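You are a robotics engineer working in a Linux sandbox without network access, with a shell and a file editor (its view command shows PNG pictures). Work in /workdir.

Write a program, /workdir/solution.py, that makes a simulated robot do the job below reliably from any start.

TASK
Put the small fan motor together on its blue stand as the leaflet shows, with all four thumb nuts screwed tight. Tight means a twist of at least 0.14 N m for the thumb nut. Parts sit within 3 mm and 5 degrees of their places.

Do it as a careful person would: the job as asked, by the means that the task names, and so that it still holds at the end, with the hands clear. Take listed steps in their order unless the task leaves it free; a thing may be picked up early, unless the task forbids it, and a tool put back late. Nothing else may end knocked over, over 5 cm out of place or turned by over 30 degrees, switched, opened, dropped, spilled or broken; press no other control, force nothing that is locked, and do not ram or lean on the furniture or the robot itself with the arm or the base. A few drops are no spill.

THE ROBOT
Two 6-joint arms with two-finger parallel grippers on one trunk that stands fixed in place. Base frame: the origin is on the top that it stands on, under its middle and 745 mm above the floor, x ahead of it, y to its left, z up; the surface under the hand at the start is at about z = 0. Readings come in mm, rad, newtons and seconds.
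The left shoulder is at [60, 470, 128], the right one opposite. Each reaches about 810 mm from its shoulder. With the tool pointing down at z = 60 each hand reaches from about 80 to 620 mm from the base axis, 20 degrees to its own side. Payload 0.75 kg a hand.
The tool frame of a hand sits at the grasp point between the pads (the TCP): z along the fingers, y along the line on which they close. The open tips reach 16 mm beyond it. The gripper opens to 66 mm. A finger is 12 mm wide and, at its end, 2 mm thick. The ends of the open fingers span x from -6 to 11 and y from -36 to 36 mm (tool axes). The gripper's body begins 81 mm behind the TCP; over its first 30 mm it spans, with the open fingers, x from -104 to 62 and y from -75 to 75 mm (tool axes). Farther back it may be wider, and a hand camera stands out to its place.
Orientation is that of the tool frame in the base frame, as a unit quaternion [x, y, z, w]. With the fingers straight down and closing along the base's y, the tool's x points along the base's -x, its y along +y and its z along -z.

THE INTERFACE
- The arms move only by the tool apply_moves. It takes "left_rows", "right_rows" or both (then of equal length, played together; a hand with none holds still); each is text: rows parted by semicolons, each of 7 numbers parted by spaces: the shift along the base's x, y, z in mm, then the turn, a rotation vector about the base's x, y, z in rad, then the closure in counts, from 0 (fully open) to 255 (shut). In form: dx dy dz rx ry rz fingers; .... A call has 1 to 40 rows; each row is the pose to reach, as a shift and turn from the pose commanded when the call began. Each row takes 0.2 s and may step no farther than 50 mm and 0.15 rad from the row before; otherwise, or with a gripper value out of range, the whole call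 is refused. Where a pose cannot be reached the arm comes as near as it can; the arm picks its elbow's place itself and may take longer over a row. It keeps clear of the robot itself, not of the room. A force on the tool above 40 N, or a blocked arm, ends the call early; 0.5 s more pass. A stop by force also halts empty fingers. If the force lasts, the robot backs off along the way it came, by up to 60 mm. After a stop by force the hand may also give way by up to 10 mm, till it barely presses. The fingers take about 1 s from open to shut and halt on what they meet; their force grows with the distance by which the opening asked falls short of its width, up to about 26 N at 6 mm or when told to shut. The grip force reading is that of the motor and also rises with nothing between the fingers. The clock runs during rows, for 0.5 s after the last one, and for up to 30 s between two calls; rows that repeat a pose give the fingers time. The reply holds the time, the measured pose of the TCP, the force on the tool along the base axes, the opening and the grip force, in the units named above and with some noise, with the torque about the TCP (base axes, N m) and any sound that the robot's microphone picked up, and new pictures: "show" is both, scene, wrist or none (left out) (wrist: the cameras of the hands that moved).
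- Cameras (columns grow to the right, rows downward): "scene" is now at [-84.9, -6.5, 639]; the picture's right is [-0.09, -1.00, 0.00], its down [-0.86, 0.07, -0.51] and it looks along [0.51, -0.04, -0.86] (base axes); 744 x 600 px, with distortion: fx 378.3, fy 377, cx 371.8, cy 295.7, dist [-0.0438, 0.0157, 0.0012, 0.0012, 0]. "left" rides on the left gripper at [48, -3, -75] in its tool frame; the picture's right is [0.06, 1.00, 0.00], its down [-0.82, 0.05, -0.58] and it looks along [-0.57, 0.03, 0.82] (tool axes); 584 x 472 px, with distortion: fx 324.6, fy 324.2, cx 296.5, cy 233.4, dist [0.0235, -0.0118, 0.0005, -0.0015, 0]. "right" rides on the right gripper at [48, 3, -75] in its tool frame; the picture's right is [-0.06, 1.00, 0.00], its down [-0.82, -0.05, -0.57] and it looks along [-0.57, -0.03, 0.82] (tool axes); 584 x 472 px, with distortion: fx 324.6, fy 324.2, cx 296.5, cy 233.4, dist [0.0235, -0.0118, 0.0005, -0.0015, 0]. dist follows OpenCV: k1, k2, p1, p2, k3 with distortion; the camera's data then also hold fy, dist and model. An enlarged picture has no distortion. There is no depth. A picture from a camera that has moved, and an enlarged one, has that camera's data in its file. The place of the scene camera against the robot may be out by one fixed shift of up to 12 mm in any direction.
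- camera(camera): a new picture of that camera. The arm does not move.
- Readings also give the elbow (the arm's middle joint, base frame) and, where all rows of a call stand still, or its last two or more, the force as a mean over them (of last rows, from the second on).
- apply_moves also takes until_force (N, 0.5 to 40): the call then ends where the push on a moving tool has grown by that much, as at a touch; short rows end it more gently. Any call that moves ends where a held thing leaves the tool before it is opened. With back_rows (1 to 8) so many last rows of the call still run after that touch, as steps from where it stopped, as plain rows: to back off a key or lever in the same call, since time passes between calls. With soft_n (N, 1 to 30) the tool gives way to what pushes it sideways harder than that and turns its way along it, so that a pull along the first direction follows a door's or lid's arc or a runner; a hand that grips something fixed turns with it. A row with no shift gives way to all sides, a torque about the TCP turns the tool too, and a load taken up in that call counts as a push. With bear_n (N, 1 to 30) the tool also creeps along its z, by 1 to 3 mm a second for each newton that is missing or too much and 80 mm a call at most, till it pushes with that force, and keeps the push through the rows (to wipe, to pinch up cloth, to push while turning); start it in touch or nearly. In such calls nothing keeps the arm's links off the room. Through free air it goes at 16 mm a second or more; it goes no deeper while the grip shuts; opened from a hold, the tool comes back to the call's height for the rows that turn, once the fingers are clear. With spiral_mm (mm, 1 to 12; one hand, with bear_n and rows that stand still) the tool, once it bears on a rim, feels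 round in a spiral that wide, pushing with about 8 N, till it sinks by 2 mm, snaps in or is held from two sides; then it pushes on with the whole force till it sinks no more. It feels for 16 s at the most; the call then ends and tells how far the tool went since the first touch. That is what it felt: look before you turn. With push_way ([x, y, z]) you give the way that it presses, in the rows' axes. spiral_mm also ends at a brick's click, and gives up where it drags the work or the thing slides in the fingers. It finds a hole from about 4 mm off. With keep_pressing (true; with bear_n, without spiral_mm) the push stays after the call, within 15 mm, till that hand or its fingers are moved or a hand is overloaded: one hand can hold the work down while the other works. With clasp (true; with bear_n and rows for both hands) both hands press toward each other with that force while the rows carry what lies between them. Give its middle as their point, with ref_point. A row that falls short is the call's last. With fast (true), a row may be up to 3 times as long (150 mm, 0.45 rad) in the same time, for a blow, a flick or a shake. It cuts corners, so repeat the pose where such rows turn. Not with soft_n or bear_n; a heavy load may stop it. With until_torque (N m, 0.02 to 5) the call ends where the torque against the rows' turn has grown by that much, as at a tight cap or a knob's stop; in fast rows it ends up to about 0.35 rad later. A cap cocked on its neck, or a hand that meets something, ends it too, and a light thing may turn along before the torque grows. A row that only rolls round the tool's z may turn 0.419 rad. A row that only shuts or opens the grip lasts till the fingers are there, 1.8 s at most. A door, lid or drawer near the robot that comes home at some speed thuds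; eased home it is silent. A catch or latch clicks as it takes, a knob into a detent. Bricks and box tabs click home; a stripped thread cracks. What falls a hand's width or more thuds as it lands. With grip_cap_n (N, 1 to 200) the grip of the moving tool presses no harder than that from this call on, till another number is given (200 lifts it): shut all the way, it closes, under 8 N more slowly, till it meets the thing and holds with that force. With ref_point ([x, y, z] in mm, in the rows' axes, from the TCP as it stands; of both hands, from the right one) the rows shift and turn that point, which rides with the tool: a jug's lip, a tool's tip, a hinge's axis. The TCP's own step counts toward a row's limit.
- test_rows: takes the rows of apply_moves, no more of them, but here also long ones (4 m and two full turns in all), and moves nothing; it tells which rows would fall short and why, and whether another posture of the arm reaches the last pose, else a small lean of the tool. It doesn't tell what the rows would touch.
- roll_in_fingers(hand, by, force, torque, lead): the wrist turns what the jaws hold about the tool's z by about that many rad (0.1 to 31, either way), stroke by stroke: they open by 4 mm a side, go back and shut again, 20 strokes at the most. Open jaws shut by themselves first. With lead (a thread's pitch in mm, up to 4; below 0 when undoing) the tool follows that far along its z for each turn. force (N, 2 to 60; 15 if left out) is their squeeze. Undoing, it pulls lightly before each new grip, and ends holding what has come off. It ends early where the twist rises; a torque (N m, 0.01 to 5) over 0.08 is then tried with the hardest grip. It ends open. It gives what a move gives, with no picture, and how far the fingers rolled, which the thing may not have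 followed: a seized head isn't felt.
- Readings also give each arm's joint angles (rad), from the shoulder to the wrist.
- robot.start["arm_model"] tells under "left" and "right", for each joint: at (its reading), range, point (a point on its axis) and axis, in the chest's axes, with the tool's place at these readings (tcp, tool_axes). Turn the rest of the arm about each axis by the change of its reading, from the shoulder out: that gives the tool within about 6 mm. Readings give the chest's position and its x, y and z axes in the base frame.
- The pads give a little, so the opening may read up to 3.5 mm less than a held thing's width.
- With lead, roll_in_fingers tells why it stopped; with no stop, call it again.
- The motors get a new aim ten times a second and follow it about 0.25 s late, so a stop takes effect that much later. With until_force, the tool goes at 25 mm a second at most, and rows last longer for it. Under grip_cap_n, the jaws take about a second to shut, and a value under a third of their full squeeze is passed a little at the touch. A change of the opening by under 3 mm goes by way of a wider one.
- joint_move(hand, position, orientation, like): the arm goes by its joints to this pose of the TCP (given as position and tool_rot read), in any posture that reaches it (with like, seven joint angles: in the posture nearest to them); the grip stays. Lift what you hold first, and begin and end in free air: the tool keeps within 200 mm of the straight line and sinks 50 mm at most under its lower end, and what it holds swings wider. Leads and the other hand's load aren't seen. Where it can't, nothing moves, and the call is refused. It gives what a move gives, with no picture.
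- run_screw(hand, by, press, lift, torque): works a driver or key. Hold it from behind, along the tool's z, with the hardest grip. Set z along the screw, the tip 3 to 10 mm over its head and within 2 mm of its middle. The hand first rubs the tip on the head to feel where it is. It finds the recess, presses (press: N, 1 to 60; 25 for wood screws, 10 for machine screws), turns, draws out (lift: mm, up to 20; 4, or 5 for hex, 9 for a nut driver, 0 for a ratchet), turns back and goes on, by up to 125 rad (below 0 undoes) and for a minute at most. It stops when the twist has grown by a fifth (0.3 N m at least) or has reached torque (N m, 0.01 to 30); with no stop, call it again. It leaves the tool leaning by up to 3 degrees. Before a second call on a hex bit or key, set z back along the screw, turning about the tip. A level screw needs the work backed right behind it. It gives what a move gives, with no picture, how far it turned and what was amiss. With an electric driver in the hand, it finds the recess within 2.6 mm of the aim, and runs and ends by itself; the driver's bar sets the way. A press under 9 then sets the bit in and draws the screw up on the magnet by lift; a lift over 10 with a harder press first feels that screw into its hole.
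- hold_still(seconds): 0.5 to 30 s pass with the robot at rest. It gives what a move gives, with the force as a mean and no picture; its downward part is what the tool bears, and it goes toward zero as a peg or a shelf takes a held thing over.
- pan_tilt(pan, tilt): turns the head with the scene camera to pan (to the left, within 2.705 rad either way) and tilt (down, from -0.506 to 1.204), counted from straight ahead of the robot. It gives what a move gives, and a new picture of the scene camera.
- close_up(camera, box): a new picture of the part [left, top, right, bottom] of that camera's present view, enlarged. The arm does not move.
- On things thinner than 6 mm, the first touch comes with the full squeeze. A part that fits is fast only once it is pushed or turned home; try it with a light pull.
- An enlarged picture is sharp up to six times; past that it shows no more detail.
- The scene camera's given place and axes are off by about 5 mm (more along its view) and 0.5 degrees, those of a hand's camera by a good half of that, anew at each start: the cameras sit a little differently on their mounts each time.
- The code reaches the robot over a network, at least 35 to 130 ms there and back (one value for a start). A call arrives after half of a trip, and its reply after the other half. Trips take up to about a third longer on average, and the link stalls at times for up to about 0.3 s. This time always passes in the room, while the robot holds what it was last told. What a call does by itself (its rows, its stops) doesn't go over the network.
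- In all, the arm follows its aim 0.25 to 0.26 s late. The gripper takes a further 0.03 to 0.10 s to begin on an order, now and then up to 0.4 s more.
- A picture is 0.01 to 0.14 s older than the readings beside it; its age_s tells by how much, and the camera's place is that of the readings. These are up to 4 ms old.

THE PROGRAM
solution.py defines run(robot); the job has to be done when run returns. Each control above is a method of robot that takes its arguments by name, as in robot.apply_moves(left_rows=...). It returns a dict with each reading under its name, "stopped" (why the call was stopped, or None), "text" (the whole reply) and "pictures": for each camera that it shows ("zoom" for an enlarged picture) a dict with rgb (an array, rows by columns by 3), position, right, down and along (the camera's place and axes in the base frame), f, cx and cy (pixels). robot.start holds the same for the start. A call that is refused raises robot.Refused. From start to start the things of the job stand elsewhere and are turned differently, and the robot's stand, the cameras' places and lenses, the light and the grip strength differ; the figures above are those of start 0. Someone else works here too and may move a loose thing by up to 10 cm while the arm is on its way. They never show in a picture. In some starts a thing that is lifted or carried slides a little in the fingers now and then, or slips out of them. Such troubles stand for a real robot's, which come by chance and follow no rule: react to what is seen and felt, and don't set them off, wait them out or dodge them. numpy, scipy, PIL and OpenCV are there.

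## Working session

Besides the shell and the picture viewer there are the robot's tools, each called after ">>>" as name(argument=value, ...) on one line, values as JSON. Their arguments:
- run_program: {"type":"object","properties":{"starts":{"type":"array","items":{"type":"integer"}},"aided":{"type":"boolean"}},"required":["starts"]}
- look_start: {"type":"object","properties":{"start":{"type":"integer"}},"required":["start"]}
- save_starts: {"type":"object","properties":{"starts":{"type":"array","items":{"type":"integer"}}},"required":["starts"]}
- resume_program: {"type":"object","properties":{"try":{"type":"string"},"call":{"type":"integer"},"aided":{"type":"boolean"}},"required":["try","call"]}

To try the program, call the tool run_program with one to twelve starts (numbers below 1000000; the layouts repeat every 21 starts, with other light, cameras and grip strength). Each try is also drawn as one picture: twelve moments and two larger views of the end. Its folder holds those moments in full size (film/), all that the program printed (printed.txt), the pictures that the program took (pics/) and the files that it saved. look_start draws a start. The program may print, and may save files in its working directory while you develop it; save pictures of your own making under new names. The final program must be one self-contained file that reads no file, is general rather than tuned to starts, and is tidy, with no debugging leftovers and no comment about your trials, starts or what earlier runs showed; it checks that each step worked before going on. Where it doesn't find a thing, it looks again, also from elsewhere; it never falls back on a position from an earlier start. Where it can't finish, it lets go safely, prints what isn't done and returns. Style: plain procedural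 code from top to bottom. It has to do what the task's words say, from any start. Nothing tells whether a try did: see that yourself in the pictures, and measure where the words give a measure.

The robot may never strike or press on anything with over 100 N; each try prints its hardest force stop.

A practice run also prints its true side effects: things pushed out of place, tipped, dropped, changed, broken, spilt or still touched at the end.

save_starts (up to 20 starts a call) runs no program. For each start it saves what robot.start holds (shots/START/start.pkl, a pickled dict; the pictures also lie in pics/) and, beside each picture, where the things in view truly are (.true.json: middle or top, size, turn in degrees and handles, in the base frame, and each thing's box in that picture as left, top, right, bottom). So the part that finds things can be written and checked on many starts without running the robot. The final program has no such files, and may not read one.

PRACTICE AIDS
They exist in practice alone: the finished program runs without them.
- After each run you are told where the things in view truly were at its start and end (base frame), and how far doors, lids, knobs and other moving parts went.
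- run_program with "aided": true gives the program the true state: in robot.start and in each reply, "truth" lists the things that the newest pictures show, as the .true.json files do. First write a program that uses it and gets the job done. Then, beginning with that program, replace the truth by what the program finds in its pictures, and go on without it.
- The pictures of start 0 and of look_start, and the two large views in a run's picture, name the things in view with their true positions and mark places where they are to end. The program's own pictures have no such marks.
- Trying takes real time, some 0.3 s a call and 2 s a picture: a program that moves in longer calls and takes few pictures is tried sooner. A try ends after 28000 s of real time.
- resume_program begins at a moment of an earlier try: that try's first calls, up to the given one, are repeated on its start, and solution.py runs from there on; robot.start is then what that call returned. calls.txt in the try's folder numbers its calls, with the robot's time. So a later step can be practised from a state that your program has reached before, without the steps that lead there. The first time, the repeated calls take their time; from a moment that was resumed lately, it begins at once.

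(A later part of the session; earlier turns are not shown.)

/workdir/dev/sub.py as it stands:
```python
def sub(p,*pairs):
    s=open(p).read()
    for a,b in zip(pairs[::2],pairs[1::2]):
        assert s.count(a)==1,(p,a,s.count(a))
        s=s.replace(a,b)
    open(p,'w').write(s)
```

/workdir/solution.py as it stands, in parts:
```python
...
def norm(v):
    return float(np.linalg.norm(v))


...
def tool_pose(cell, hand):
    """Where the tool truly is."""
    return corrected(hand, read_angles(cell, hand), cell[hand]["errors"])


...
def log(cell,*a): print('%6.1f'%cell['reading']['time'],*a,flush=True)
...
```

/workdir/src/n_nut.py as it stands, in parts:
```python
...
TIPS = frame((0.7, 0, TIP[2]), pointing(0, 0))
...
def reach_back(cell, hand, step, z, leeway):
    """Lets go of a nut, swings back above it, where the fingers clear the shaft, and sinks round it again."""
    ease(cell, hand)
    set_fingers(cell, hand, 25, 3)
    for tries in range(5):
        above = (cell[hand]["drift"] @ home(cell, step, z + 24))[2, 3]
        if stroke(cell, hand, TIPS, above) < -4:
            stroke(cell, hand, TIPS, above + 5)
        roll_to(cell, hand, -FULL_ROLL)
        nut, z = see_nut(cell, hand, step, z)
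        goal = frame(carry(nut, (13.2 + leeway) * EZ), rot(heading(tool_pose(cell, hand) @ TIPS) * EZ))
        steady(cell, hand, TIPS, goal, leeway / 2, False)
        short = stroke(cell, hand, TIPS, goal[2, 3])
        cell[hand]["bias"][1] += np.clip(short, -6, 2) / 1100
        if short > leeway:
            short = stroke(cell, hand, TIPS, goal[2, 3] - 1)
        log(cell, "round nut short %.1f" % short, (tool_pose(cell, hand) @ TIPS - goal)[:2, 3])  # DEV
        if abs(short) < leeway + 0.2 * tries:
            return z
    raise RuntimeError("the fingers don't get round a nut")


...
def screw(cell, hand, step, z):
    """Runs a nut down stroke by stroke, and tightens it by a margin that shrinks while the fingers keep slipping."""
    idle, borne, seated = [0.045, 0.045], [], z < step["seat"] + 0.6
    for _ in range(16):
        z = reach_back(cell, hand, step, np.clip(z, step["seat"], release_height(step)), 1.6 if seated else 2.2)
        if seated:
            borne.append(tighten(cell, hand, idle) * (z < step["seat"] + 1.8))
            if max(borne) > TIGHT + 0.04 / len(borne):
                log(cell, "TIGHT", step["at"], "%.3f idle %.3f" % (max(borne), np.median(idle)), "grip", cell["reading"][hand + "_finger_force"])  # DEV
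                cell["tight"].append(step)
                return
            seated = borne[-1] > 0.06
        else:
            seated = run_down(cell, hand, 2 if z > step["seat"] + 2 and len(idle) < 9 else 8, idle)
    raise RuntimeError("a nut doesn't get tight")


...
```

```bash
cd /workdir && cat dev/sub.py && python3 - <<'E'
import sys; sys.path.insert(0,'dev')
from sub import sub
sub('src/n_nut.py',
'''        log(cell, "round nut short %.1f" % short, (tool_pose(cell, hand) @ TIPS - goal)[:2, 3])  # DEV
        if abs(short) < leeway + 0.2 * tries:
''',
'''        aside = norm((tool_pose(cell, hand) @ TIPS - goal)[:2, 3])
        log(cell, "round nut short %.1f" % short, (tool_pose(cell, hand) @ TIPS - goal)[:2, 3])  # DEV
        if max(abs(short), 1.1 * aside) < leeway + 0.2 * tries:
''')
sub('src/n_nut.py',
'''                cell["tight"].append(step)
''',
'''                print("Nut tightened to about %.2f N m." % max(borne))
                cell["tight"].append(step)
''')
E
python3 build.py final && python3 dev/lint.py; grep -n -E "DEV|log\(|draw\(|open\(|STOP|MAXT|truth|print" solution.py; wc solution.py
```

```text
def sub(p,*pairs):
    s=open(p).read()
    for a,b in zip(pairs[::2],pairs[1::2]):
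        assert s.count(a)==1,(p,a,s.count(a))
        s=s.replace(a,b)
    open(p,'w').write(s)
unused globals ['run']
2034 lines; over 120: 0 over 130: 0
no docstring: ['frame', 'ask', 'rows_for', 'look', 'blot_motor', 'new_cell', 'run']
525:        print("Setback:", setback)
1620:                print("Nut tightened to about %.2f N m." % max(borne))
1686:    r, g, b = cv2.split(np.log(smoothed(rgb) + 4))
1883:    return np.log(sample(cv2.blur(view["image"], (3, 3)), project(view, points)) + 15), points
2034:    print("Not done: " + ", ".join(undone) if undone else "The motor is together and its four nuts are tight.")
 2034 13691 99573 solution.py
```

>>> run_program(starts=[500,501,502,503,504,505,506,507,508,509,510,511])

```text
start 500: the program ran to its end; ended at 1791 s after 1332 calls; force stops 0; side effects: none; picture: runs/044_start500/film.png
truly, at the start (base frame, mm): bronze bush middle [310.0, 210.0, 16.0], turned -63.0 degrees; felt oil ring middle [357.0, 339.0, 14.0], turned 106.0 degrees; bronze bush middle [106.0, 52.0, 7.0], turned -25.0 degrees; felt oil ring middle [360.0, 187.0, 14.0], turned -149.0 degrees; copper wound stator middle [242.0, 183.0, 26.0], turned 30.0 degrees; rotor middle [450.0, -140.0, 68.0], turned 164.0 degrees; shaft spacer middle [253.0, 409.0, 5.0], turned -124.0 degrees; end bell middle [360.0, 443.0, 9.0], turned -175.0 degrees; round vented cover middle [337.0, -242.0, 20.0], turned -76.0 degrees; thumb nut middle [378.0, -65.0, 20.0], turned 13.0 degrees; thumb nut middle [428.0, -217.0, 20.0], turned 124.0 degrees; thumb nut middle [263.0, 51.0, 20.0], turned -118.0 degrees; thumb nut middle [267.0, 3.0, 20.0], turned -133.0 degrees; motor stand middle [353.0, 70.0, 68.0], turned -90.0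 degrees; motor parts board middle [363.0, 70.0, 13.0], turned -90.0 degrees; motor leaflet middle [624.0, -23.0, 133.0], turned -88.0 degrees
truly, at the end (base frame, mm): bronze bush middle [354.0, 71.0, 108.0], turned -48.0 degrees; felt oil ring middle [354.0, 72.0, 109.0], turned 121.0 degrees; felt oil ring middle [354.0, 72.0, 52.0], turned 61.0 degrees; copper wound stator middle [354.0, 71.0, 77.0], turned 1.0 degrees; rotor middle [354.0, 72.0, 103.0], turned -179.0 degrees; end bell middle [354.0, 71.0, 96.0], turned -179.0 degrees; round vented cover middle [354.0, 71.0, 118.0], turned 1.0 degrees; thumb nut middle [378.0, 48.0, 130.0], turned 164.0 degrees; thumb nut middle [377.0, 96.0, 130.0], turned -32.0 degrees; thumb nut middle [330.0, 47.0, 130.0], turned -39.0 degrees; thumb nut middle [329.0, 95.0, 130.0], turned 115.0 degrees; yellow t-shirt middle [311.0, 608.0, 32.0], its own corners (two of the hem, then the upper outer ends) [[290.0, 665.0, 1.0], [337.0, 615.0, 1.0], [301.0, 502.0, 4.0], [275.0, 580.0, 1.0]], the middle of its top edge [278.0, 593.0, 59.0], 18% lying open
Nut tightened to about 0.20 N m.
Nut tightened to about 0.20 N m.
Nut tightened to about 0.20 N m.
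Nut tightened to about 0.20 N m.
The motor is together and its four nuts are tight.

start 501: the program ran to its end; ended at 1744 s after 1258 calls; force stops 0; side effects: none; picture: runs/044_start501/film.png
truly, at the start (base frame, mm): bronze bush middle [188.0, -234.0, 7.0], turned 47.0 degrees; felt oil ring middle [422.0, 337.0, 10.0], turned 107.0 degrees; bronze bush middle [389.0, 287.0, 16.0], turned 85.0 degrees; felt oil ring middle [591.0, 251.0, 5.0], turned -5.0 degrees; copper wound stator middle [201.0, 33.0, 18.0], turned -44.0 degrees; rotor middle [506.0, -271.0, 59.0], turned 54.0 degrees; shaft spacer middle [238.0, 292.0, 14.0], turned -117.0 degrees; end bell middle [267.0, 227.0, 18.0], turned -40.0 degrees; round vented cover middle [332.0, -162.0, 22.0], turned -130.0 degrees; thumb nut middle [400.0, -328.0, 11.0], turned 142.0 degrees; thumb nut middle [426.0, -76.0, 20.0], turned 95.0 degrees; thumb nut middle [394.0, 154.0, 20.0], turned 48.0 degrees; thumb nut middle [437.0, -148.0, 20.0], turned 178.0 degrees; motor stand middle [353.0, 20.0, 68.0], turned -90.0 degrees; motor parts board middle [363.0, 20.0, 13.0], turned -90.0 degrees; motor leaflet middle [622.0, 3.0, 133.0], turned -92.0 degrees
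truly, at the end (base frame, mm): felt oil ring middle [353.0, 20.0, 52.0], turned -106.0 degrees; bronze bush middle [353.0, 20.0, 108.0], turned 24.0 degrees; felt oil ring middle [353.0, 20.0, 109.0], turned 8.0 degrees; copper wound stator middle [353.0, 20.0, 77.0], turned 0.0 degrees; rotor middle [353.0, 20.0, 103.0], turned 98.0 degrees; end bell middle [353.0, 20.0, 96.0], turned -90.0 degrees; round vented cover middle [353.0, 20.0, 118.0], turned -90.0 degrees; thumb nut middle [329.0, -4.0, 130.0], turned -49.0 degrees; thumb nut middle [377.0, 44.0, 130.0], turned -138.0 degrees; thumb nut middle [329.0, 44.0, 130.0], turned 169.0 degrees; thumb nut middle [377.0, -4.0, 130.0], turned -95.0 degrees; yellow t-shirt middle [311.0, 558.0, 32.0], its own corners (two of the hem, then the upper outer ends) [[290.0, 615.0, 1.0], [337.0, 565.0, 1.0], [301.0, 452.0, 4.0], [275.0, 530.0, 1.0]], the middle of its top edge [278.0, 543.0, 59.0], 18% lying open
Setback: stopped in row 11 (left hand): the held thing left the tool; the commanded pose is now the measured one
Nut tightened to about 0.20 N m.
Nut tightened to about 0.20 N m.
Nut tightened to about 0.20 N m.
Nut tightened to about 0.20 N m.
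The motor is together and its four nuts are tight.

start 502: the program ran to its end; ended at 1741 s after 1244 calls; force stops 0; side effects: none; picture: runs/044_start502/film.png
truly, at the start (base frame, mm): bronze bush middle [434.0, 236.0, 16.0], turned -167.0 degrees; felt oil ring middle [356.0, 245.0, 14.0], turned -114.0 degrees; bronze bush middle [368.0, -28.0, 16.0], turned 175.0 degrees; felt oil ring middle [237.0, 386.0, 10.0], turned 29.0 degrees; copper wound stator middle [546.0, 347.0, 17.0], turned 99.0 degrees; rotor middle [431.0, -129.0, 68.0], turned 75.0 degrees; shaft spacer middle [220.0, 189.0, 8.0], turned 125.0 degrees; end bell middle [260.0, 286.0, 18.0], turned -127.0 degrees; round vented cover middle [396.0, -257.0, 18.0], turned -108.0 degrees; thumb nut middle [544.0, -231.0, 11.0], turned -24.0 degrees; thumb nut middle [195.0, 30.0, 11.0], turned -136.0 degrees; thumb nut middle [269.0, -218.0, 20.0], turned -57.0 degrees; thumb nut middle [244.0, 96.0, 20.0], turned -27.0 degrees; motor stand middle [353.0, 70.0, 68.0], turned -90.0 degrees; motor parts board middle [363.0, 70.0, 13.0], turned -90.0 degrees; motor leaflet middle [611.0, 76.0, 133.0], turned -90.0 degrees
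truly, at the end (base frame, mm): bronze bush middle [353.0, 69.0, 108.0], turned 167.0 degrees; felt oil ring middle [353.0, 69.0, 109.0], turned -97.0 degrees; copper wound stator middle [353.0, 69.0, 77.0], turned 90.0 degrees; rotor middle [353.0, 69.0, 103.0], turned 95.0 degrees; end bell middle [353.0, 69.0, 96.0], turned -180.0 degrees; round vented cover middle [354.0, 70.0, 118.0], turned 0.0 degrees; thumb nut middle [378.0, 45.0, 130.0], turned 167.0 degrees; thumb nut middle [329.0, 93.0, 130.0], turned 6.0 degrees; thumb nut middle [330.0, 45.0, 130.0], turned 55.0 degrees; thumb nut middle [377.0, 93.0, 130.0], turned -156.0 degrees; yellow t-shirt middle [311.0, 608.0, 32.0], its own corners (two of the hem, then the upper outer ends) [[290.0, 665.0, 1.0], [337.0, 615.0, 1.0], [301.0, 502.0, 4.0], [275.0, 580.0, 1.0]], the middle of its top edge [278.0, 593.0, 59.0], 18% lying open
Nut tightened to about 0.20 N m.
Nut tightened to about 0.20 N m.
Nut tightened to about 0.20 N m.
Nut tightened to about 0.20 N m.
The motor is together and its four nuts are tight.

start 503: the program ran to its end; ended at 1516 s after 1203 calls; force stops 0; side effects: none; picture: runs/044_start503/film.png
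truly, at the start (base frame, mm): bronze bush middle [457.0, 348.0, 16.0], turned 130.0 degrees; felt oil ring middle [313.0, -38.0, 14.0], turned -23.0 degrees; bronze bush middle [327.0, 264.0, 16.0], turned -126.0 degrees; felt oil ring middle [478.0, 107.0, 14.0], turned 55.0 degrees; copper wound stator middle [258.0, 448.0, 17.0], turned 100.0 degrees; rotor middle [443.0, -201.0, 68.0], turned -27.0 degrees; shaft spacer middle [189.0, 107.0, 5.0], turned -140.0 degrees; end bell middle [443.0, 207.0, 18.0], turned 117.0 degrees; round vented cover middle [156.0, -110.0, 13.0], turned -166.0 degrees; thumb nut middle [278.0, -208.0, 20.0], turned -124.0 degrees; thumb nut middle [367.0, -204.0, 20.0], turned -61.0 degrees; thumb nut middle [259.0, 114.0, 20.0], turned -56.0 degrees; thumb nut middle [235.0, 23.0, 20.0], turned -90.0 degrees; motor stand middle [353.0, 70.0, 68.0], turned -90.0 degrees; motor parts board middle [363.0, 70.0, 13.0], turned -90.0 degrees; motor leaflet middle [613.0, 70.0, 133.0], turned -90.0 degrees
truly, at the end (base frame, mm): bronze bush middle [353.0, 70.0, 50.0], turned 129.0 degrees; bronze bush middle [353.0, 70.0, 108.0], turned -172.0 degrees; felt oil ring middle [353.0, 70.0, 109.0], turned 85.0 degrees; copper wound stator middle [353.0, 70.0, 77.0], turned -1.0 degrees; rotor middle [353.0, 70.0, 103.0], turned 5.0 degrees; end bell middle [353.0, 70.0, 96.0], turned 89.0 degrees; round vented cover middle [353.0, 70.0, 118.0], turned -90.0 degrees; thumb nut middle [377.0, 46.0, 130.0], turned 41.0 degrees; thumb nut middle [329.0, 46.0, 130.0], turned 107.0 degrees; thumb nut middle [330.0, 94.0, 130.0], turned 167.0 degrees; thumb nut middle [378.0, 94.0, 130.0], turned 2.0 degrees; yellow t-shirt middle [311.0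, 608.0, 32.0], its own corners (two of the hem, then the upper outer ends) [[290.0, 665.0, 1.0], [337.0, 615.0, 1.0], [301.0, 502.0, 4.0], [275.0, 580.0, 1.0]], the middle of its top edge [278.0, 593.0, 59.0], 18% lying open
Nut tightened to about 0.20 N m.
Nut tightened to about 0.20 N m.
Nut tightened to about 0.20 N m.
Nut tightened to about 0.20 N m.
The motor is together and its four nuts are tight.

start 504: the program ran to its end; ended at 1778 s after 1305 calls; force stops 0; side effects: none; picture: runs/044_start504/film.png
truly, at the start (base frame, mm): bronze bush middle [421.0, 113.0, 16.0], turned 125.0 degrees; felt oil ring middle [482.0, 20.0, 14.0], turned -1.0 degrees; bronze bush middle [459.0, 61.0, 16.0], turned 116.0 degrees; felt oil ring middle [261.0, 268.0, 14.0], turned -4.0 degrees; copper wound stator middle [278.0, 175.0, 26.0], turned 3.0 degrees; rotor middle [178.0, -207.0, 59.0], turned 99.0 degrees; shaft spacer middle [452.0, 359.0, 5.0], turned 79.0 degrees; end bell middle [101.0, 72.0, 9.0], turned 11.0 degrees; round vented cover middle [479.0, -285.0, 19.0], turned -72.0 degrees; thumb nut middle [275.0, 90.0, 20.0], turned 87.0 degrees; thumb nut middle [489.0, -110.0, 20.0], turned 100.0 degrees; thumb nut middle [292.0, -235.0, 20.0], turned -117.0 degrees; thumb nut middle [446.0, -29.0, 20.0], turned 162.0 degrees; yellow t-shirt middle [311.0, 558.0, 32.0], its own corners (two of the hem, then the upper outer ends) [[290.0, 615.0, 1.0], [337.0, 565.0, 1.0], [301.0, 452.0, 4.0], [275.0, 530.0, 1.0]], the middle of its top edge [278.0, 543.0, 59.0], 18% lying open; motor stand middle [353.0, 20.0, 68.0], turned -90.0 degrees; motor parts board middle [363.0, 20.0, 13.0], turned -90.0 degrees
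truly, at the end (base frame, mm): bronze bush middle [352.0, 19.0, 108.0], turned 156.0 degrees; copper wound stator middle [353.0, 19.0, 77.0], turned 0.0 degrees; rotor middle [352.0, 19.0, 103.0], turned 98.0 degrees; shaft spacer middle [353.0, 20.0, 92.0], turned 22.0 degrees; end bell middle [353.0, 19.0, 96.0], turned 0.0 degrees; round vented cover middle [353.0, 20.0, 118.0], turned 0.0 degrees; thumb nut middle [329.0, 43.0, 130.0], turned 161.0 degrees; thumb nut middle [377.0, 43.0, 130.0], turned -91.0 degrees; thumb nut middle [329.0, -5.0, 130.0], turned 23.0 degrees; thumb nut middle [377.0, -5.0, 130.0], turned -92.0 degrees; yellow t-shirt middle [311.0, 558.0, 32.0], its own corners (two of the hem, then the upper outer ends) [[290.0, 615.0, 1.0], [337.0, 565.0, 1.0], [301.0, 452.0, 4.0], [275.0, 530.0, 1.0]], the middle of its top edge [278.0, 543.0, 59.0], 18% lying open; green shorts middle [601.0, 514.0, 31.0], its own corners (two of the hem, then the upper outer ends) [[638.0, 483.0, 1.0], [675.0, 580.0, 2.0], [484.0, 580.0, 2.0], [559.0, 461.0, 2.0]], the middle of its top edge [500.0, 428.0, 1.0], 22% lying open
Setback: the ring has moved
Nut tightened to about 0.20 N m.
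Nut tightened to about 0.20 N m.
Nut tightened to about 0.20 N m.
Nut tightened to about 0.20 N m.
The motor is together and its four nuts are tight.

start 505: the program ran to its end; ended at 1941 s after 1504 calls; force stops 0; side effects: none; picture: runs/044_start505/film.png
truly, at the start (base frame, mm): bronze bush middle [514.0, 309.0, 7.0], turned 89.0 degrees; felt oil ring middle [349.0, 176.0, 14.0], turned -47.0 degrees; bronze bush middle [261.0, -80.0, 16.0], turned 45.0 degrees; felt oil ring middle [245.0, -16.0, 14.0], turned -10.0 degrees; copper wound stator middle [393.0, 401.0, 22.0], turned -170.0 degrees; rotor middle [193.0, 93.0, 59.0], turned -33.0 degrees; shaft spacer middle [257.0, 369.0, 14.0], turned 178.0 degrees; end bell middle [482.0, 401.0, 14.0], turned -101.0 degrees; round vented cover middle [243.0, -218.0, 22.0], turned 85.0 degrees; thumb nut middle [321.0, -200.0, 20.0], turned 5.0 degrees; thumb nut middle [423.0, -210.0, 20.0], turned -32.0 degrees; thumb nut middle [179.0, 164.0, 11.0], turned -145.0 degrees; thumb nut middle [379.0, -153.0, 20.0], turned -111.0 degrees; motor stand middle [353.0, 70.0, 68.0], turned -90.0 degrees; motor parts board middle [363.0, 70.0, 13.0], turned -90.0 degrees; motor leaflet middle [630.0, 193.0, 133.0], turned -90.0 degrees
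truly, at the end (base frame, mm): bronze bush middle [353.0, 70.0, 108.0], turned -143.0 degrees; felt oil ring middle [353.0, 70.0, 109.0], turned -30.0 degrees; copper wound stator middle [353.0, 70.0, 77.0], turned 0.0 degrees; rotor middle [353.0, 70.0, 103.0], turned -6.0 degrees; end bell middle [353.0, 70.0, 96.0], turned 90.0 degrees; round vented cover middle [354.0, 70.0, 118.0], turned 0.0 degrees; thumb nut middle [329.0, 46.0, 130.0], turned -173.0 degrees; thumb nut middle [377.0, 46.0, 130.0], turned 146.0 degrees; thumb nut middle [377.0, 94.0, 130.0], turned 2.0 degrees; thumb nut middle [329.0, 94.0, 130.0], turned 58.0 degrees; yellow t-shirt middle [311.0, 608.0, 32.0], its own corners (two of the hem, then the upper outer ends) [[290.0, 665.0, 1.0], [337.0, 615.0, 1.0], [301.0, 502.0, 4.0], [275.0, 580.0, 1.0]], the middle of its top edge [278.0, 593.0, 59.0], 18% lying open
Setback: stopped in row 5 (left hand): the held thing left the tool; the commanded pose is now the measured one
Nut tightened to about 0.18 N m.
Nut tightened to about 0.17 N m.
Nut tightened to about 0.17 N m.
Nut tightened to about 0.20 N m.
The motor is together and its four nuts are tight.

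start 506: the program ran to its end; ended at 1887 s after 1291 calls; force stops 0; side effects: none; picture: runs/044_start506/film.png
truly, at the start (base frame, mm): bronze bush middle [471.0, -70.0, 16.0], turned -131.0 degrees; felt oil ring middle [401.0, 188.0, 14.0], turned 91.0 degrees; bronze bush middle [442.0, -150.0, 16.0], turned 85.0 degrees; felt oil ring middle [333.0, -84.0, 14.0], turned 41.0 degrees; copper wound stator middle [154.0, 331.0, 17.0], turned -179.0 degrees; rotor middle [188.0, -15.0, 59.0], turned -79.0 degrees; shaft spacer middle [481.0, 29.0, 14.0], turned -13.0 degrees; end bell middle [209.0, 203.0, 14.0], turned -5.0 degrees; round vented cover middle [433.0, -287.0, 20.0], turned -80.0 degrees; thumb nut middle [446.0, 24.0, 20.0], turned 136.0 degrees; thumb nut middle [269.0, -17.0, 20.0], turned 54.0 degrees; thumb nut middle [410.0, -120.0, 20.0], turned 1.0 degrees; thumb nut middle [139.0, 37.0, 11.0], turned -141.0 degrees; motor stand middle [353.0, 20.0, 68.0], turned -90.0 degrees; motor parts board middle [363.0, 20.0, 13.0], turned -90.0 degrees; motor leaflet middle [627.0, 38.0, 133.0], turned -91.0 degrees
truly, at the end (base frame, mm): felt oil ring middle [353.0, 20.0, 52.0], turned 120.0 degrees; bronze bush middle [353.0, 20.0, 108.0], turned 53.0 degrees; felt oil ring middle [353.0, 20.0, 109.0], turned 9.0 degrees; copper wound stator middle [353.0, 20.0, 77.0], turned 0.0 degrees; rotor middle [353.0, 20.0, 103.0], turned -67.0 degrees; shaft spacer middle [353.0, 20.0, 92.0], turned 17.0 degrees; end bell middle [353.0, 20.0, 96.0], turned 0.0 degrees; round vented cover middle [353.0, 20.0, 118.0], turned 0.0 degrees; thumb nut middle [377.0, -4.0, 130.0], turned -109.0 degrees; thumb nut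 middle [377.0, 44.0, 130.0], turned 150.0 degrees; thumb nut middle [329.0, -4.0, 130.0], turned 159.0 degrees; thumb nut middle [329.0, 44.0, 130.0], turned -3.0 degrees; yellow t-shirt middle [311.0, 558.0, 32.0], its own corners (two of the hem, then the upper outer ends) [[290.0, 615.0, 1.0], [337.0, 565.0, 1.0], [301.0, 452.0, 4.0], [275.0, 530.0, 1.0]], the middle of its top edge [278.0, 543.0, 59.0], 18% lying open
Nut tightened to about 0.20 N m.
Nut tightened to about 0.20 N m.
Nut tightened to about 0.20 N m.
Nut tightened to about 0.20 N m.
The motor is together and its four nuts are tight.

start 507: the program ran to its end; ended at 1648 s after 1184 calls; force stops 0; side effects: none; picture: runs/044_start507/film.png
truly, at the start (base frame, mm): bronze bush middle [169.0, 96.0, 7.0], turned -70.0 degrees; felt oil ring middle [169.0, 155.0, 5.0], turned -114.0 degrees; bronze bush middle [141.0, 18.0, 7.0], turned -38.0 degrees; felt oil ring middle [441.0, -84.0, 14.0], turned 45.0 degrees; copper wound stator middle [421.0, 250.0, 26.0], turned 68.0 degrees; rotor middle [268.0, 102.0, 68.0], turned 98.0 degrees; shaft spacer middle [287.0, 355.0, 5.0], turned 65.0 degrees; end bell middle [509.0, 282.0, 14.0], turned 167.0 degrees; round vented cover middle [403.0, -210.0, 22.0], turned -179.0 degrees; thumb nut middle [261.0, -267.0, 20.0], turned -146.0 degrees; thumb nut middle [383.0, -130.0, 20.0], turned -62.0 degrees; thumb nut middle [483.0, 92.0, 20.0], turned -160.0 degrees; thumb nut middle [360.0, -81.0, 20.0], turned 46.0 degrees; motor stand middle [353.0, 20.0, 68.0], turned -90.0 degrees; motor parts board middle [363.0, 20.0, 13.0], turned -90.0 degrees; motor leaflet middle [616.0, 3.0, 133.0], turned -91.0 degrees
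truly, at the end (base frame, mm): copper wound stator middle [353.0, 21.0, 77.0], turned -1.0 degrees; rotor middle [353.0, 21.0, 103.0], turned 97.0 degrees; end bell middle [353.0, 20.0, 96.0], turned 180.0 degrees; round vented cover middle [353.0, 20.0, 118.0], turned 180.0 degrees; thumb nut middle [377.0, 44.0, 130.0], turned 20.0 degrees; thumb nut middle [329.0, -3.0, 130.0], turned 75.0 degrees; thumb nut middle [329.0, 45.0, 130.0], turned -37.0 degrees; thumb nut middle [377.0, -4.0, 130.0], turned 138.0 degrees; yellow t-shirt middle [311.0, 558.0, 32.0], its own corners (two of the hem, then the upper outer ends) [[290.0, 615.0, 1.0], [337.0, 565.0, 1.0], [301.0, 452.0, 4.0], [275.0, 530.0, 1.0]], the middle of its top edge [278.0, 543.0, 59.0], 18% lying open
Nut tightened to about 0.20 N m.
Nut tightened to about 0.20 N m.
Nut tightened to about 0.19 N m.
Nut tightened to about 0.20 N m.
The motor is together and its four nuts are tight.

start 508: the program ran to its end; ended at 1749 s after 1362 calls; force stops 0; side effects: none; picture: runs/044_start508/film.png
truly, at the start (base frame, mm): bronze bush middle [229.0, 35.0, 16.0], turned 130.0 degrees; felt oil ring middle [479.0, 254.0, 14.0], turned -85.0 degrees; bronze bush middle [321.0, 285.0, 16.0], turned -17.0 degrees; felt oil ring middle [458.0, 37.0, 14.0], turned 138.0 degrees; copper wound stator middle [350.0, -67.0, 26.0], turned 140.0 degrees; rotor middle [475.0, 150.0, 68.0], turned -95.0 degrees; shaft spacer middle [181.0, 209.0, 5.0], turned 142.0 degrees; end bell middle [320.0, 406.0, 14.0], turned 1.0 degrees; round vented cover middle [510.0, -215.0, 18.0], turned 52.0 degrees; thumb nut middle [334.0, -220.0, 20.0], turned 0.0 degrees; thumb nut middle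 [195.0, -124.0, 11.0], turned 86.0 degrees; thumb nut middle [264.0, 148.0, 20.0], turned -123.0 degrees; thumb nut middle [282.0, -99.0, 20.0], turned -24.0 degrees; motor stand middle [353.0, 70.0, 68.0], turned -90.0 degrees; motor parts board middle [363.0, 70.0, 13.0], turned -90.0 degrees; motor leaflet middle [615.0, 91.0, 133.0], turned -89.0 degrees
truly, at the end (base frame, mm): felt oil ring middle [352.0, 71.0, 109.0], turned -90.0 degrees; bronze bush middle [352.0, 72.0, 108.0], turned 0.0 degrees; felt oil ring middle [352.0, 71.0, 52.0], turned 91.0 degrees; copper wound stator middle [352.0, 71.0, 77.0], turned 90.0 degrees; rotor middle [353.0, 72.0, 103.0], turned -113.0 degrees; end bell middle [352.0, 71.0, 96.0], turned -90.0 degrees; round vented cover middle [353.0, 72.0, 118.0], turned 90.0 degrees; thumb nut middle [329.0, 47.0, 130.0], turned -162.0 degrees; thumb nut middle [377.0, 47.0, 130.0], turned -111.0 degrees; thumb nut middle [329.0, 95.0, 130.0], turned 21.0 degrees; thumb nut middle [377.0, 95.0, 130.0], turned -176.0 degrees; yellow t-shirt middle [311.0, 608.0, 32.0], its own corners (two of the hem, then the upper outer ends) [[290.0, 665.0, 1.0], [337.0, 615.0, 1.0], [301.0, 502.0, 4.0], [275.0, 580.0, 1.0]], the middle of its top edge [278.0, 593.0, 59.0], 18% lying open
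Setback: stopped in row 11 (left hand): the held thing left the tool; the commanded pose is now the measured one
Nut tightened to about 0.20 N m.
Setback: the nut is not properly in the fingers
Nut tightened to about 0.20 N m.
Nut tightened to about 0.20 N m.
Nut tightened to about 0.20 N m.
The motor is together and its four nuts are tight.

start 509: the program ran to its end; ended at 1704 s after 1262 calls; force stops 0; side effects: none; picture: runs/044_start509/film.png
truly, at the start (base frame, mm): bronze bush middle [169.0, 145.0, 7.0], turned -13.0 degrees; felt oil ring middle [245.0, -4.0, 14.0], turned -105.0 degrees; bronze bush middle [281.0, 307.0, 16.0], turned -161.0 degrees; felt oil ring middle [364.0, 195.0, 14.0], turned 46.0 degrees; copper wound stator middle [371.0, 436.0, 17.0], turned -35.0 degrees; rotor middle [462.0, 26.0, 68.0], turned 63.0 degrees; shaft spacer middle [208.0, 365.0, 5.0], turned -4.0 degrees; end bell middle [249.0, 194.0, 18.0], turned -110.0 degrees; round vented cover middle [330.0, -249.0, 19.0], turned -68.0 degrees; thumb nut middle [164.0, -133.0, 11.0], turned -5.0 degrees; thumb nut middle [418.0, -279.0, 11.0], turned 118.0 degrees; thumb nut middle [485.0, 118.0, 20.0], turned -167.0 degrees; thumb nut middle [160.0, -56.0, 11.0], turned -77.0 degrees; motor stand middle [353.0, 70.0, 68.0], turned -90.0 degrees; motor parts board middle [363.0, 70.0, 13.0], turned -90.0 degrees; motor leaflet middle [622.0, 29.0, 133.0], turned -93.0 degrees
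truly, at the end (base frame, mm): felt oil ring middle [353.0, 69.0, 109.0], turned -105.0 degrees; bronze bush middle [353.0, 70.0, 108.0], turned -147.0 degrees; felt oil ring middle [353.0, 71.0, 52.0], turned 75.0 degrees; copper wound stator middle [353.0, 70.0, 77.0], turned -90.0 degrees; rotor middle [353.0, 70.0, 103.0], turned 46.0 degrees; end bell middle [353.0, 70.0, 96.0], turned 180.0 degrees; round vented cover middle [353.0, 70.0, 118.0], turned 90.0 degrees; thumb nut middle [329.0, 46.0, 130.0], turned 136.0 degrees; thumb nut middle [377.0, 94.0, 130.0], turned -41.0 degrees; thumb nut middle [377.0, 46.0, 130.0], turned -31.0 degrees; thumb nut middle [329.0, 94.0, 130.0], turned 61.0 degrees; yellow t-shirt middle [311.0, 608.0, 32.0], its own corners (two of the hem, then the upper outer ends) [[290.0, 665.0, 1.0], [337.0, 615.0, 1.0], [301.0, 502.0, 4.0], [275.0, 580.0, 1.0]], the middle of its top edge [278.0, 593.0, 59.0], 18% lying open
Nut tightened to about 0.20 N m.
Nut tightened to about 0.20 N m.
Nut tightened to about 0.19 N m.
Setback: the nut is not where it was seen
Nut tightened to about 0.20 N m.
The motor is together and its four nuts are tight.

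start 510: the program ran to its end; ended at 1673 s after 1247 calls; force stops 0; side effects: none; picture: runs/044_start510/film.png
truly, at the start (base frame, mm): bronze bush middle [460.0, 91.0, 16.0], turned 20.0 degrees; felt oil ring middle [171.0, -59.0, 5.0], turned -4.0 degrees; bronze bush middle [178.0, 361.0, 7.0], turned 10.0 degrees; felt oil ring middle [413.0, 406.0, 5.0], turned 84.0 degrees; copper wound stator middle [374.0, 166.0, 26.0], turned 80.0 degrees; rotor middle [403.0, -157.0, 68.0], turned 0.0 degrees; shaft spacer middle [242.0, 11.0, 14.0], turned 105.0 degrees; end bell middle [218.0, 217.0, 14.0], turned 3.0 degrees; round vented cover middle [335.0, -287.0, 22.0], turned -145.0 degrees; thumb nut middle [444.0, -66.0, 20.0], turned 63.0 degrees; thumb nut middle [476.0, -237.0, 20.0], turned 24.0 degrees; thumb nut middle [182.0, 29.0, 11.0], turned 130.0 degrees; thumb nut middle [486.0, 42.0, 20.0], turned -147.0 degrees; motor stand middle [353.0, 20.0, 68.0], turned -90.0 degrees; motor parts board middle [363.0, 20.0, 13.0], turned -90.0 degrees; motor leaflet middle [619.0, -30.0, 133.0], turned -88.0 degrees
truly, at the end (base frame, mm): felt oil ring middle [354.0, 20.0, 52.0], turned -155.0 degrees; copper wound stator middle [354.0, 20.0, 77.0], turned -1.0 degrees; rotor middle [354.0, 20.0, 103.0], turned 15.0 degrees; end bell middle [354.0, 20.0, 96.0], turned 0.0 degrees; round vented cover middle [354.0, 20.0, 118.0], turned -91.0 degrees; thumb nut middle [378.0, 44.0, 130.0], turned -86.0 degrees; thumb nut middle [330.0, -4.0, 130.0], turned 163.0 degrees; thumb nut middle [330.0, 44.0, 130.0], turned -90.0 degrees; thumb nut middle [378.0, -4.0, 130.0], turned -97.0 degrees; yellow t-shirt middle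 [311.0, 558.0, 32.0], its own corners (two of the hem, then the upper outer ends) [[290.0, 615.0, 1.0], [337.0, 565.0, 1.0], [301.0, 452.0, 4.0], [275.0, 530.0, 1.0]], the middle of its top edge [278.0, 543.0, 59.0], 18% lying open; green shorts middle [601.0, 514.0, 31.0], its own corners (two of the hem, then the upper outer ends) [[638.0, 483.0, 1.0], [675.0, 580.0, 2.0], [484.0, 580.0, 2.0], [559.0, 461.0, 2.0]], the middle of its top edge [500.0, 428.0, 1.0], 22% lying open
Nut tightened to about 0.20 N m.
Nut tightened to about 0.20 N m.
Nut tightened to about 0.20 N m.
Nut tightened to about 0.20 N m.
The motor is together and its four nuts are tight.

start 511: the program ran to its end; ended at 1877 s after 1407 calls; force stops 0; side effects: none; picture: runs/044_start511/film.png
truly, at the start (base frame, mm): bronze bush middle [177.0, 214.0, 7.0], turned 27.0 degrees; felt oil ring middle [248.0, 140.0, 14.0], turned -74.0 degrees; bronze bush middle [386.0, 411.0, 7.0], turned 135.0 degrees; felt oil ring middle [180.0, 170.0, 5.0], turned 110.0 degrees; copper wound stator middle [549.0, 288.0, 17.0], turned 135.0 degrees; rotor middle [181.0, -83.0, 59.0], turned -174.0 degrees; shaft spacer middle [264.0, 39.0, 14.0], turned -37.0 degrees; end bell middle [396.0, 319.0, 14.0], turned 10.0 degrees; round vented cover middle [406.0, -243.0, 22.0], turned -22.0 degrees; thumb nut middle [216.0, -115.0, 9.0], turned 107.0 degrees; thumb nut middle [170.0, -231.0, 11.0], turned -26.0 degrees; thumb nut middle [246.0, -221.0, 20.0], turned 81.0 degrees; thumb nut middle [321.0, -265.0, 20.0], turned 104.0 degrees; motor stand middle [353.0, 20.0, 68.0], turned -90.0 degrees; motor parts board middle [363.0, 20.0, 13.0], turned -90.0 degrees;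 motor leaflet middle [616.0, 0.0, 133.0], turned -89.0 degrees
truly, at the end (base frame, mm): felt oil ring middle [356.0, 15.0, 52.0], turned -34.0 degrees; bronze bush middle [356.0, 16.0, 108.0], turned 116.0 degrees; copper wound stator middle [356.0, 16.0, 77.0], turned 176.0 degrees; rotor middle [356.0, 16.0, 103.0], turned 167.0 degrees; shaft spacer middle [357.0, 16.0, 92.0], turned -29.0 degrees; end bell middle [356.0, 16.0, 96.0], turned -94.0 degrees; round vented cover middle [356.0, 16.0, 118.0], turned -4.0 degrees; thumb nut middle [378.0, -10.0, 130.0], turned -24.0 degrees; thumb nut middle [331.0, -6.0, 130.0], turned 95.0 degrees; thumb nut middle [334.0, 42.0, 130.0], turned 161.0 degrees; thumb nut middle [382.0, 38.0, 130.0], turned -65.0 degrees; yellow t-shirt middle [311.0, 558.0, 32.0], its own corners (two of the hem, then the upper outer ends) [[290.0, 615.0, 1.0], [337.0, 565.0, 1.0], [301.0, 452.0, 4.0], [275.0, 530.0, 1.0]], the middle of its top edge [278.0, 543.0, 59.0], 18% lying open; green shorts middle [600.0, 515.0, 31.0], its own corners (two of the hem, then the upper outer ends) [[638.0, 484.0, 1.0], [675.0, 581.0, 2.0], [484.0, 580.0, 2.0], [559.0, 461.0, 2.0]], the middle of its top edge [500.0, 428.0, 1.0], 22% lying open
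Setback: the ring has moved
Setback: stopped in row 7 (left hand): the held thing left the tool; the commanded pose is now the measured one
Nut tightened to about 0.20 N m.
Nut tightened to about 0.20 N m.
Nut tightened to about 0.20 N m.
Nut tightened to about 0.20 N m.
The motor is together and its four nuts are tight.
```

```bash
cd /workdir && cp solution.py dev/final_044.py; python3 - <<'E'
from PIL import Image
import glob
fs=sorted(glob.glob('runs/044_*/film.png'))
W=Image.new('RGB',(4*400,3*330))
for i,f in enumerate(fs):
    d=f[:-9]
    p=sorted(glob.glob(d+'/pics/*.png'),key=lambda s:int(s.split('/')[-1].split('_')[0]))
    print(d,len(p),[x.split('/')[-1] for x in p[-3:]])
    im=Image.open(sorted(glob.glob(d+'/film/11_*'))[0]).convert('RGB')
    W.paste(im.crop((130,130,620,534)).resize((400,330)),(i%4*400,i//4*330))
W.save('view/a.jpg',quality=88)
E
W=140 ./lg 043 375 1889 1905; awk '$0 ~ /18[89][0-9]\.|190[0-4]\./' runs/043_start375/calls.txt | cut -c1-200 | tail -22
```

```text
runs/044_start500 480 ['1393_zoom.png', '1394_zoom.png', '1395_zoom.png']
runs/044_start501 481 ['1318_zoom.png', '1319_zoom.png', '1320_zoom.png']
runs/044_start502 479 ['1304_zoom.png', '1305_zoom.png', '1306_zoom.png']
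runs/044_start503 466 ['1263_zoom.png', '1264_zoom.png', '1265_zoom.png']
runs/044_start504 517 ['1367_zoom.png', '1368_zoom.png', '1369_zoom.png']
runs/044_start505 523 ['1566_zoom.png', '1567_zoom.png', '1568_zoom.png']
runs/044_start506 477 ['1352_zoom.png', '1353_zoom.png', '1354_zoom.png']
runs/044_start507 444 ['1242_zoom.png', '1243_zoom.png', '1244_zoom.png']
runs/044_start508 542 ['1422_zoom.png', '1423_zoom.png', '1424_zoom.png']
runs/044_start509 492 ['1322_zoom.png', '1323_zoom.png', '1324_zoom.png']
runs/044_start510 477 ['1308_zoom.png', '1309_zoom.png', '1310_zoom.png']
runs/044_start511 549 ['1470_zoom.png', '1471_zoom.png', '1472_zoom.png']
1889.2 steady 7 [1.2 0.4] [-3.2 1.5 -0.1]
1891.0 round nut short -2.0 [-1.8 -1.8]
1894.3 run 0.0 twist 0.044 0.01 18.5
1896.3 run 2.8 twist 0.029 0.04 18.5
1904.1 motor 0.56 [3.6 -3.5 0.1] [0.1 -0.3 -4. ]
1904.1 nut 0.64 [0. -0.1] z 112.7 in hand [-0.4 1. 40.8]
1904.1 steady 0 [0.2 -0.2] [-2.6 1.3 0. ]
1368 1880.7 s apply_moves
1369 1883.5 s apply_moves
1370 1886.4 s apply_moves
1371 1889.2 s apply_moves
1372 1891.0 s apply_moves
1373 1892.3 s apply_moves
1374 1894.3 s apply_moves
1375 1896.3 s apply_moves
1376 1897.3 s apply_moves
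1377 1898.8 s apply_moves
1378 1900.7 s apply_moves
1379 1904.1 s apply_moves
1380 1904.2 s close_up
```

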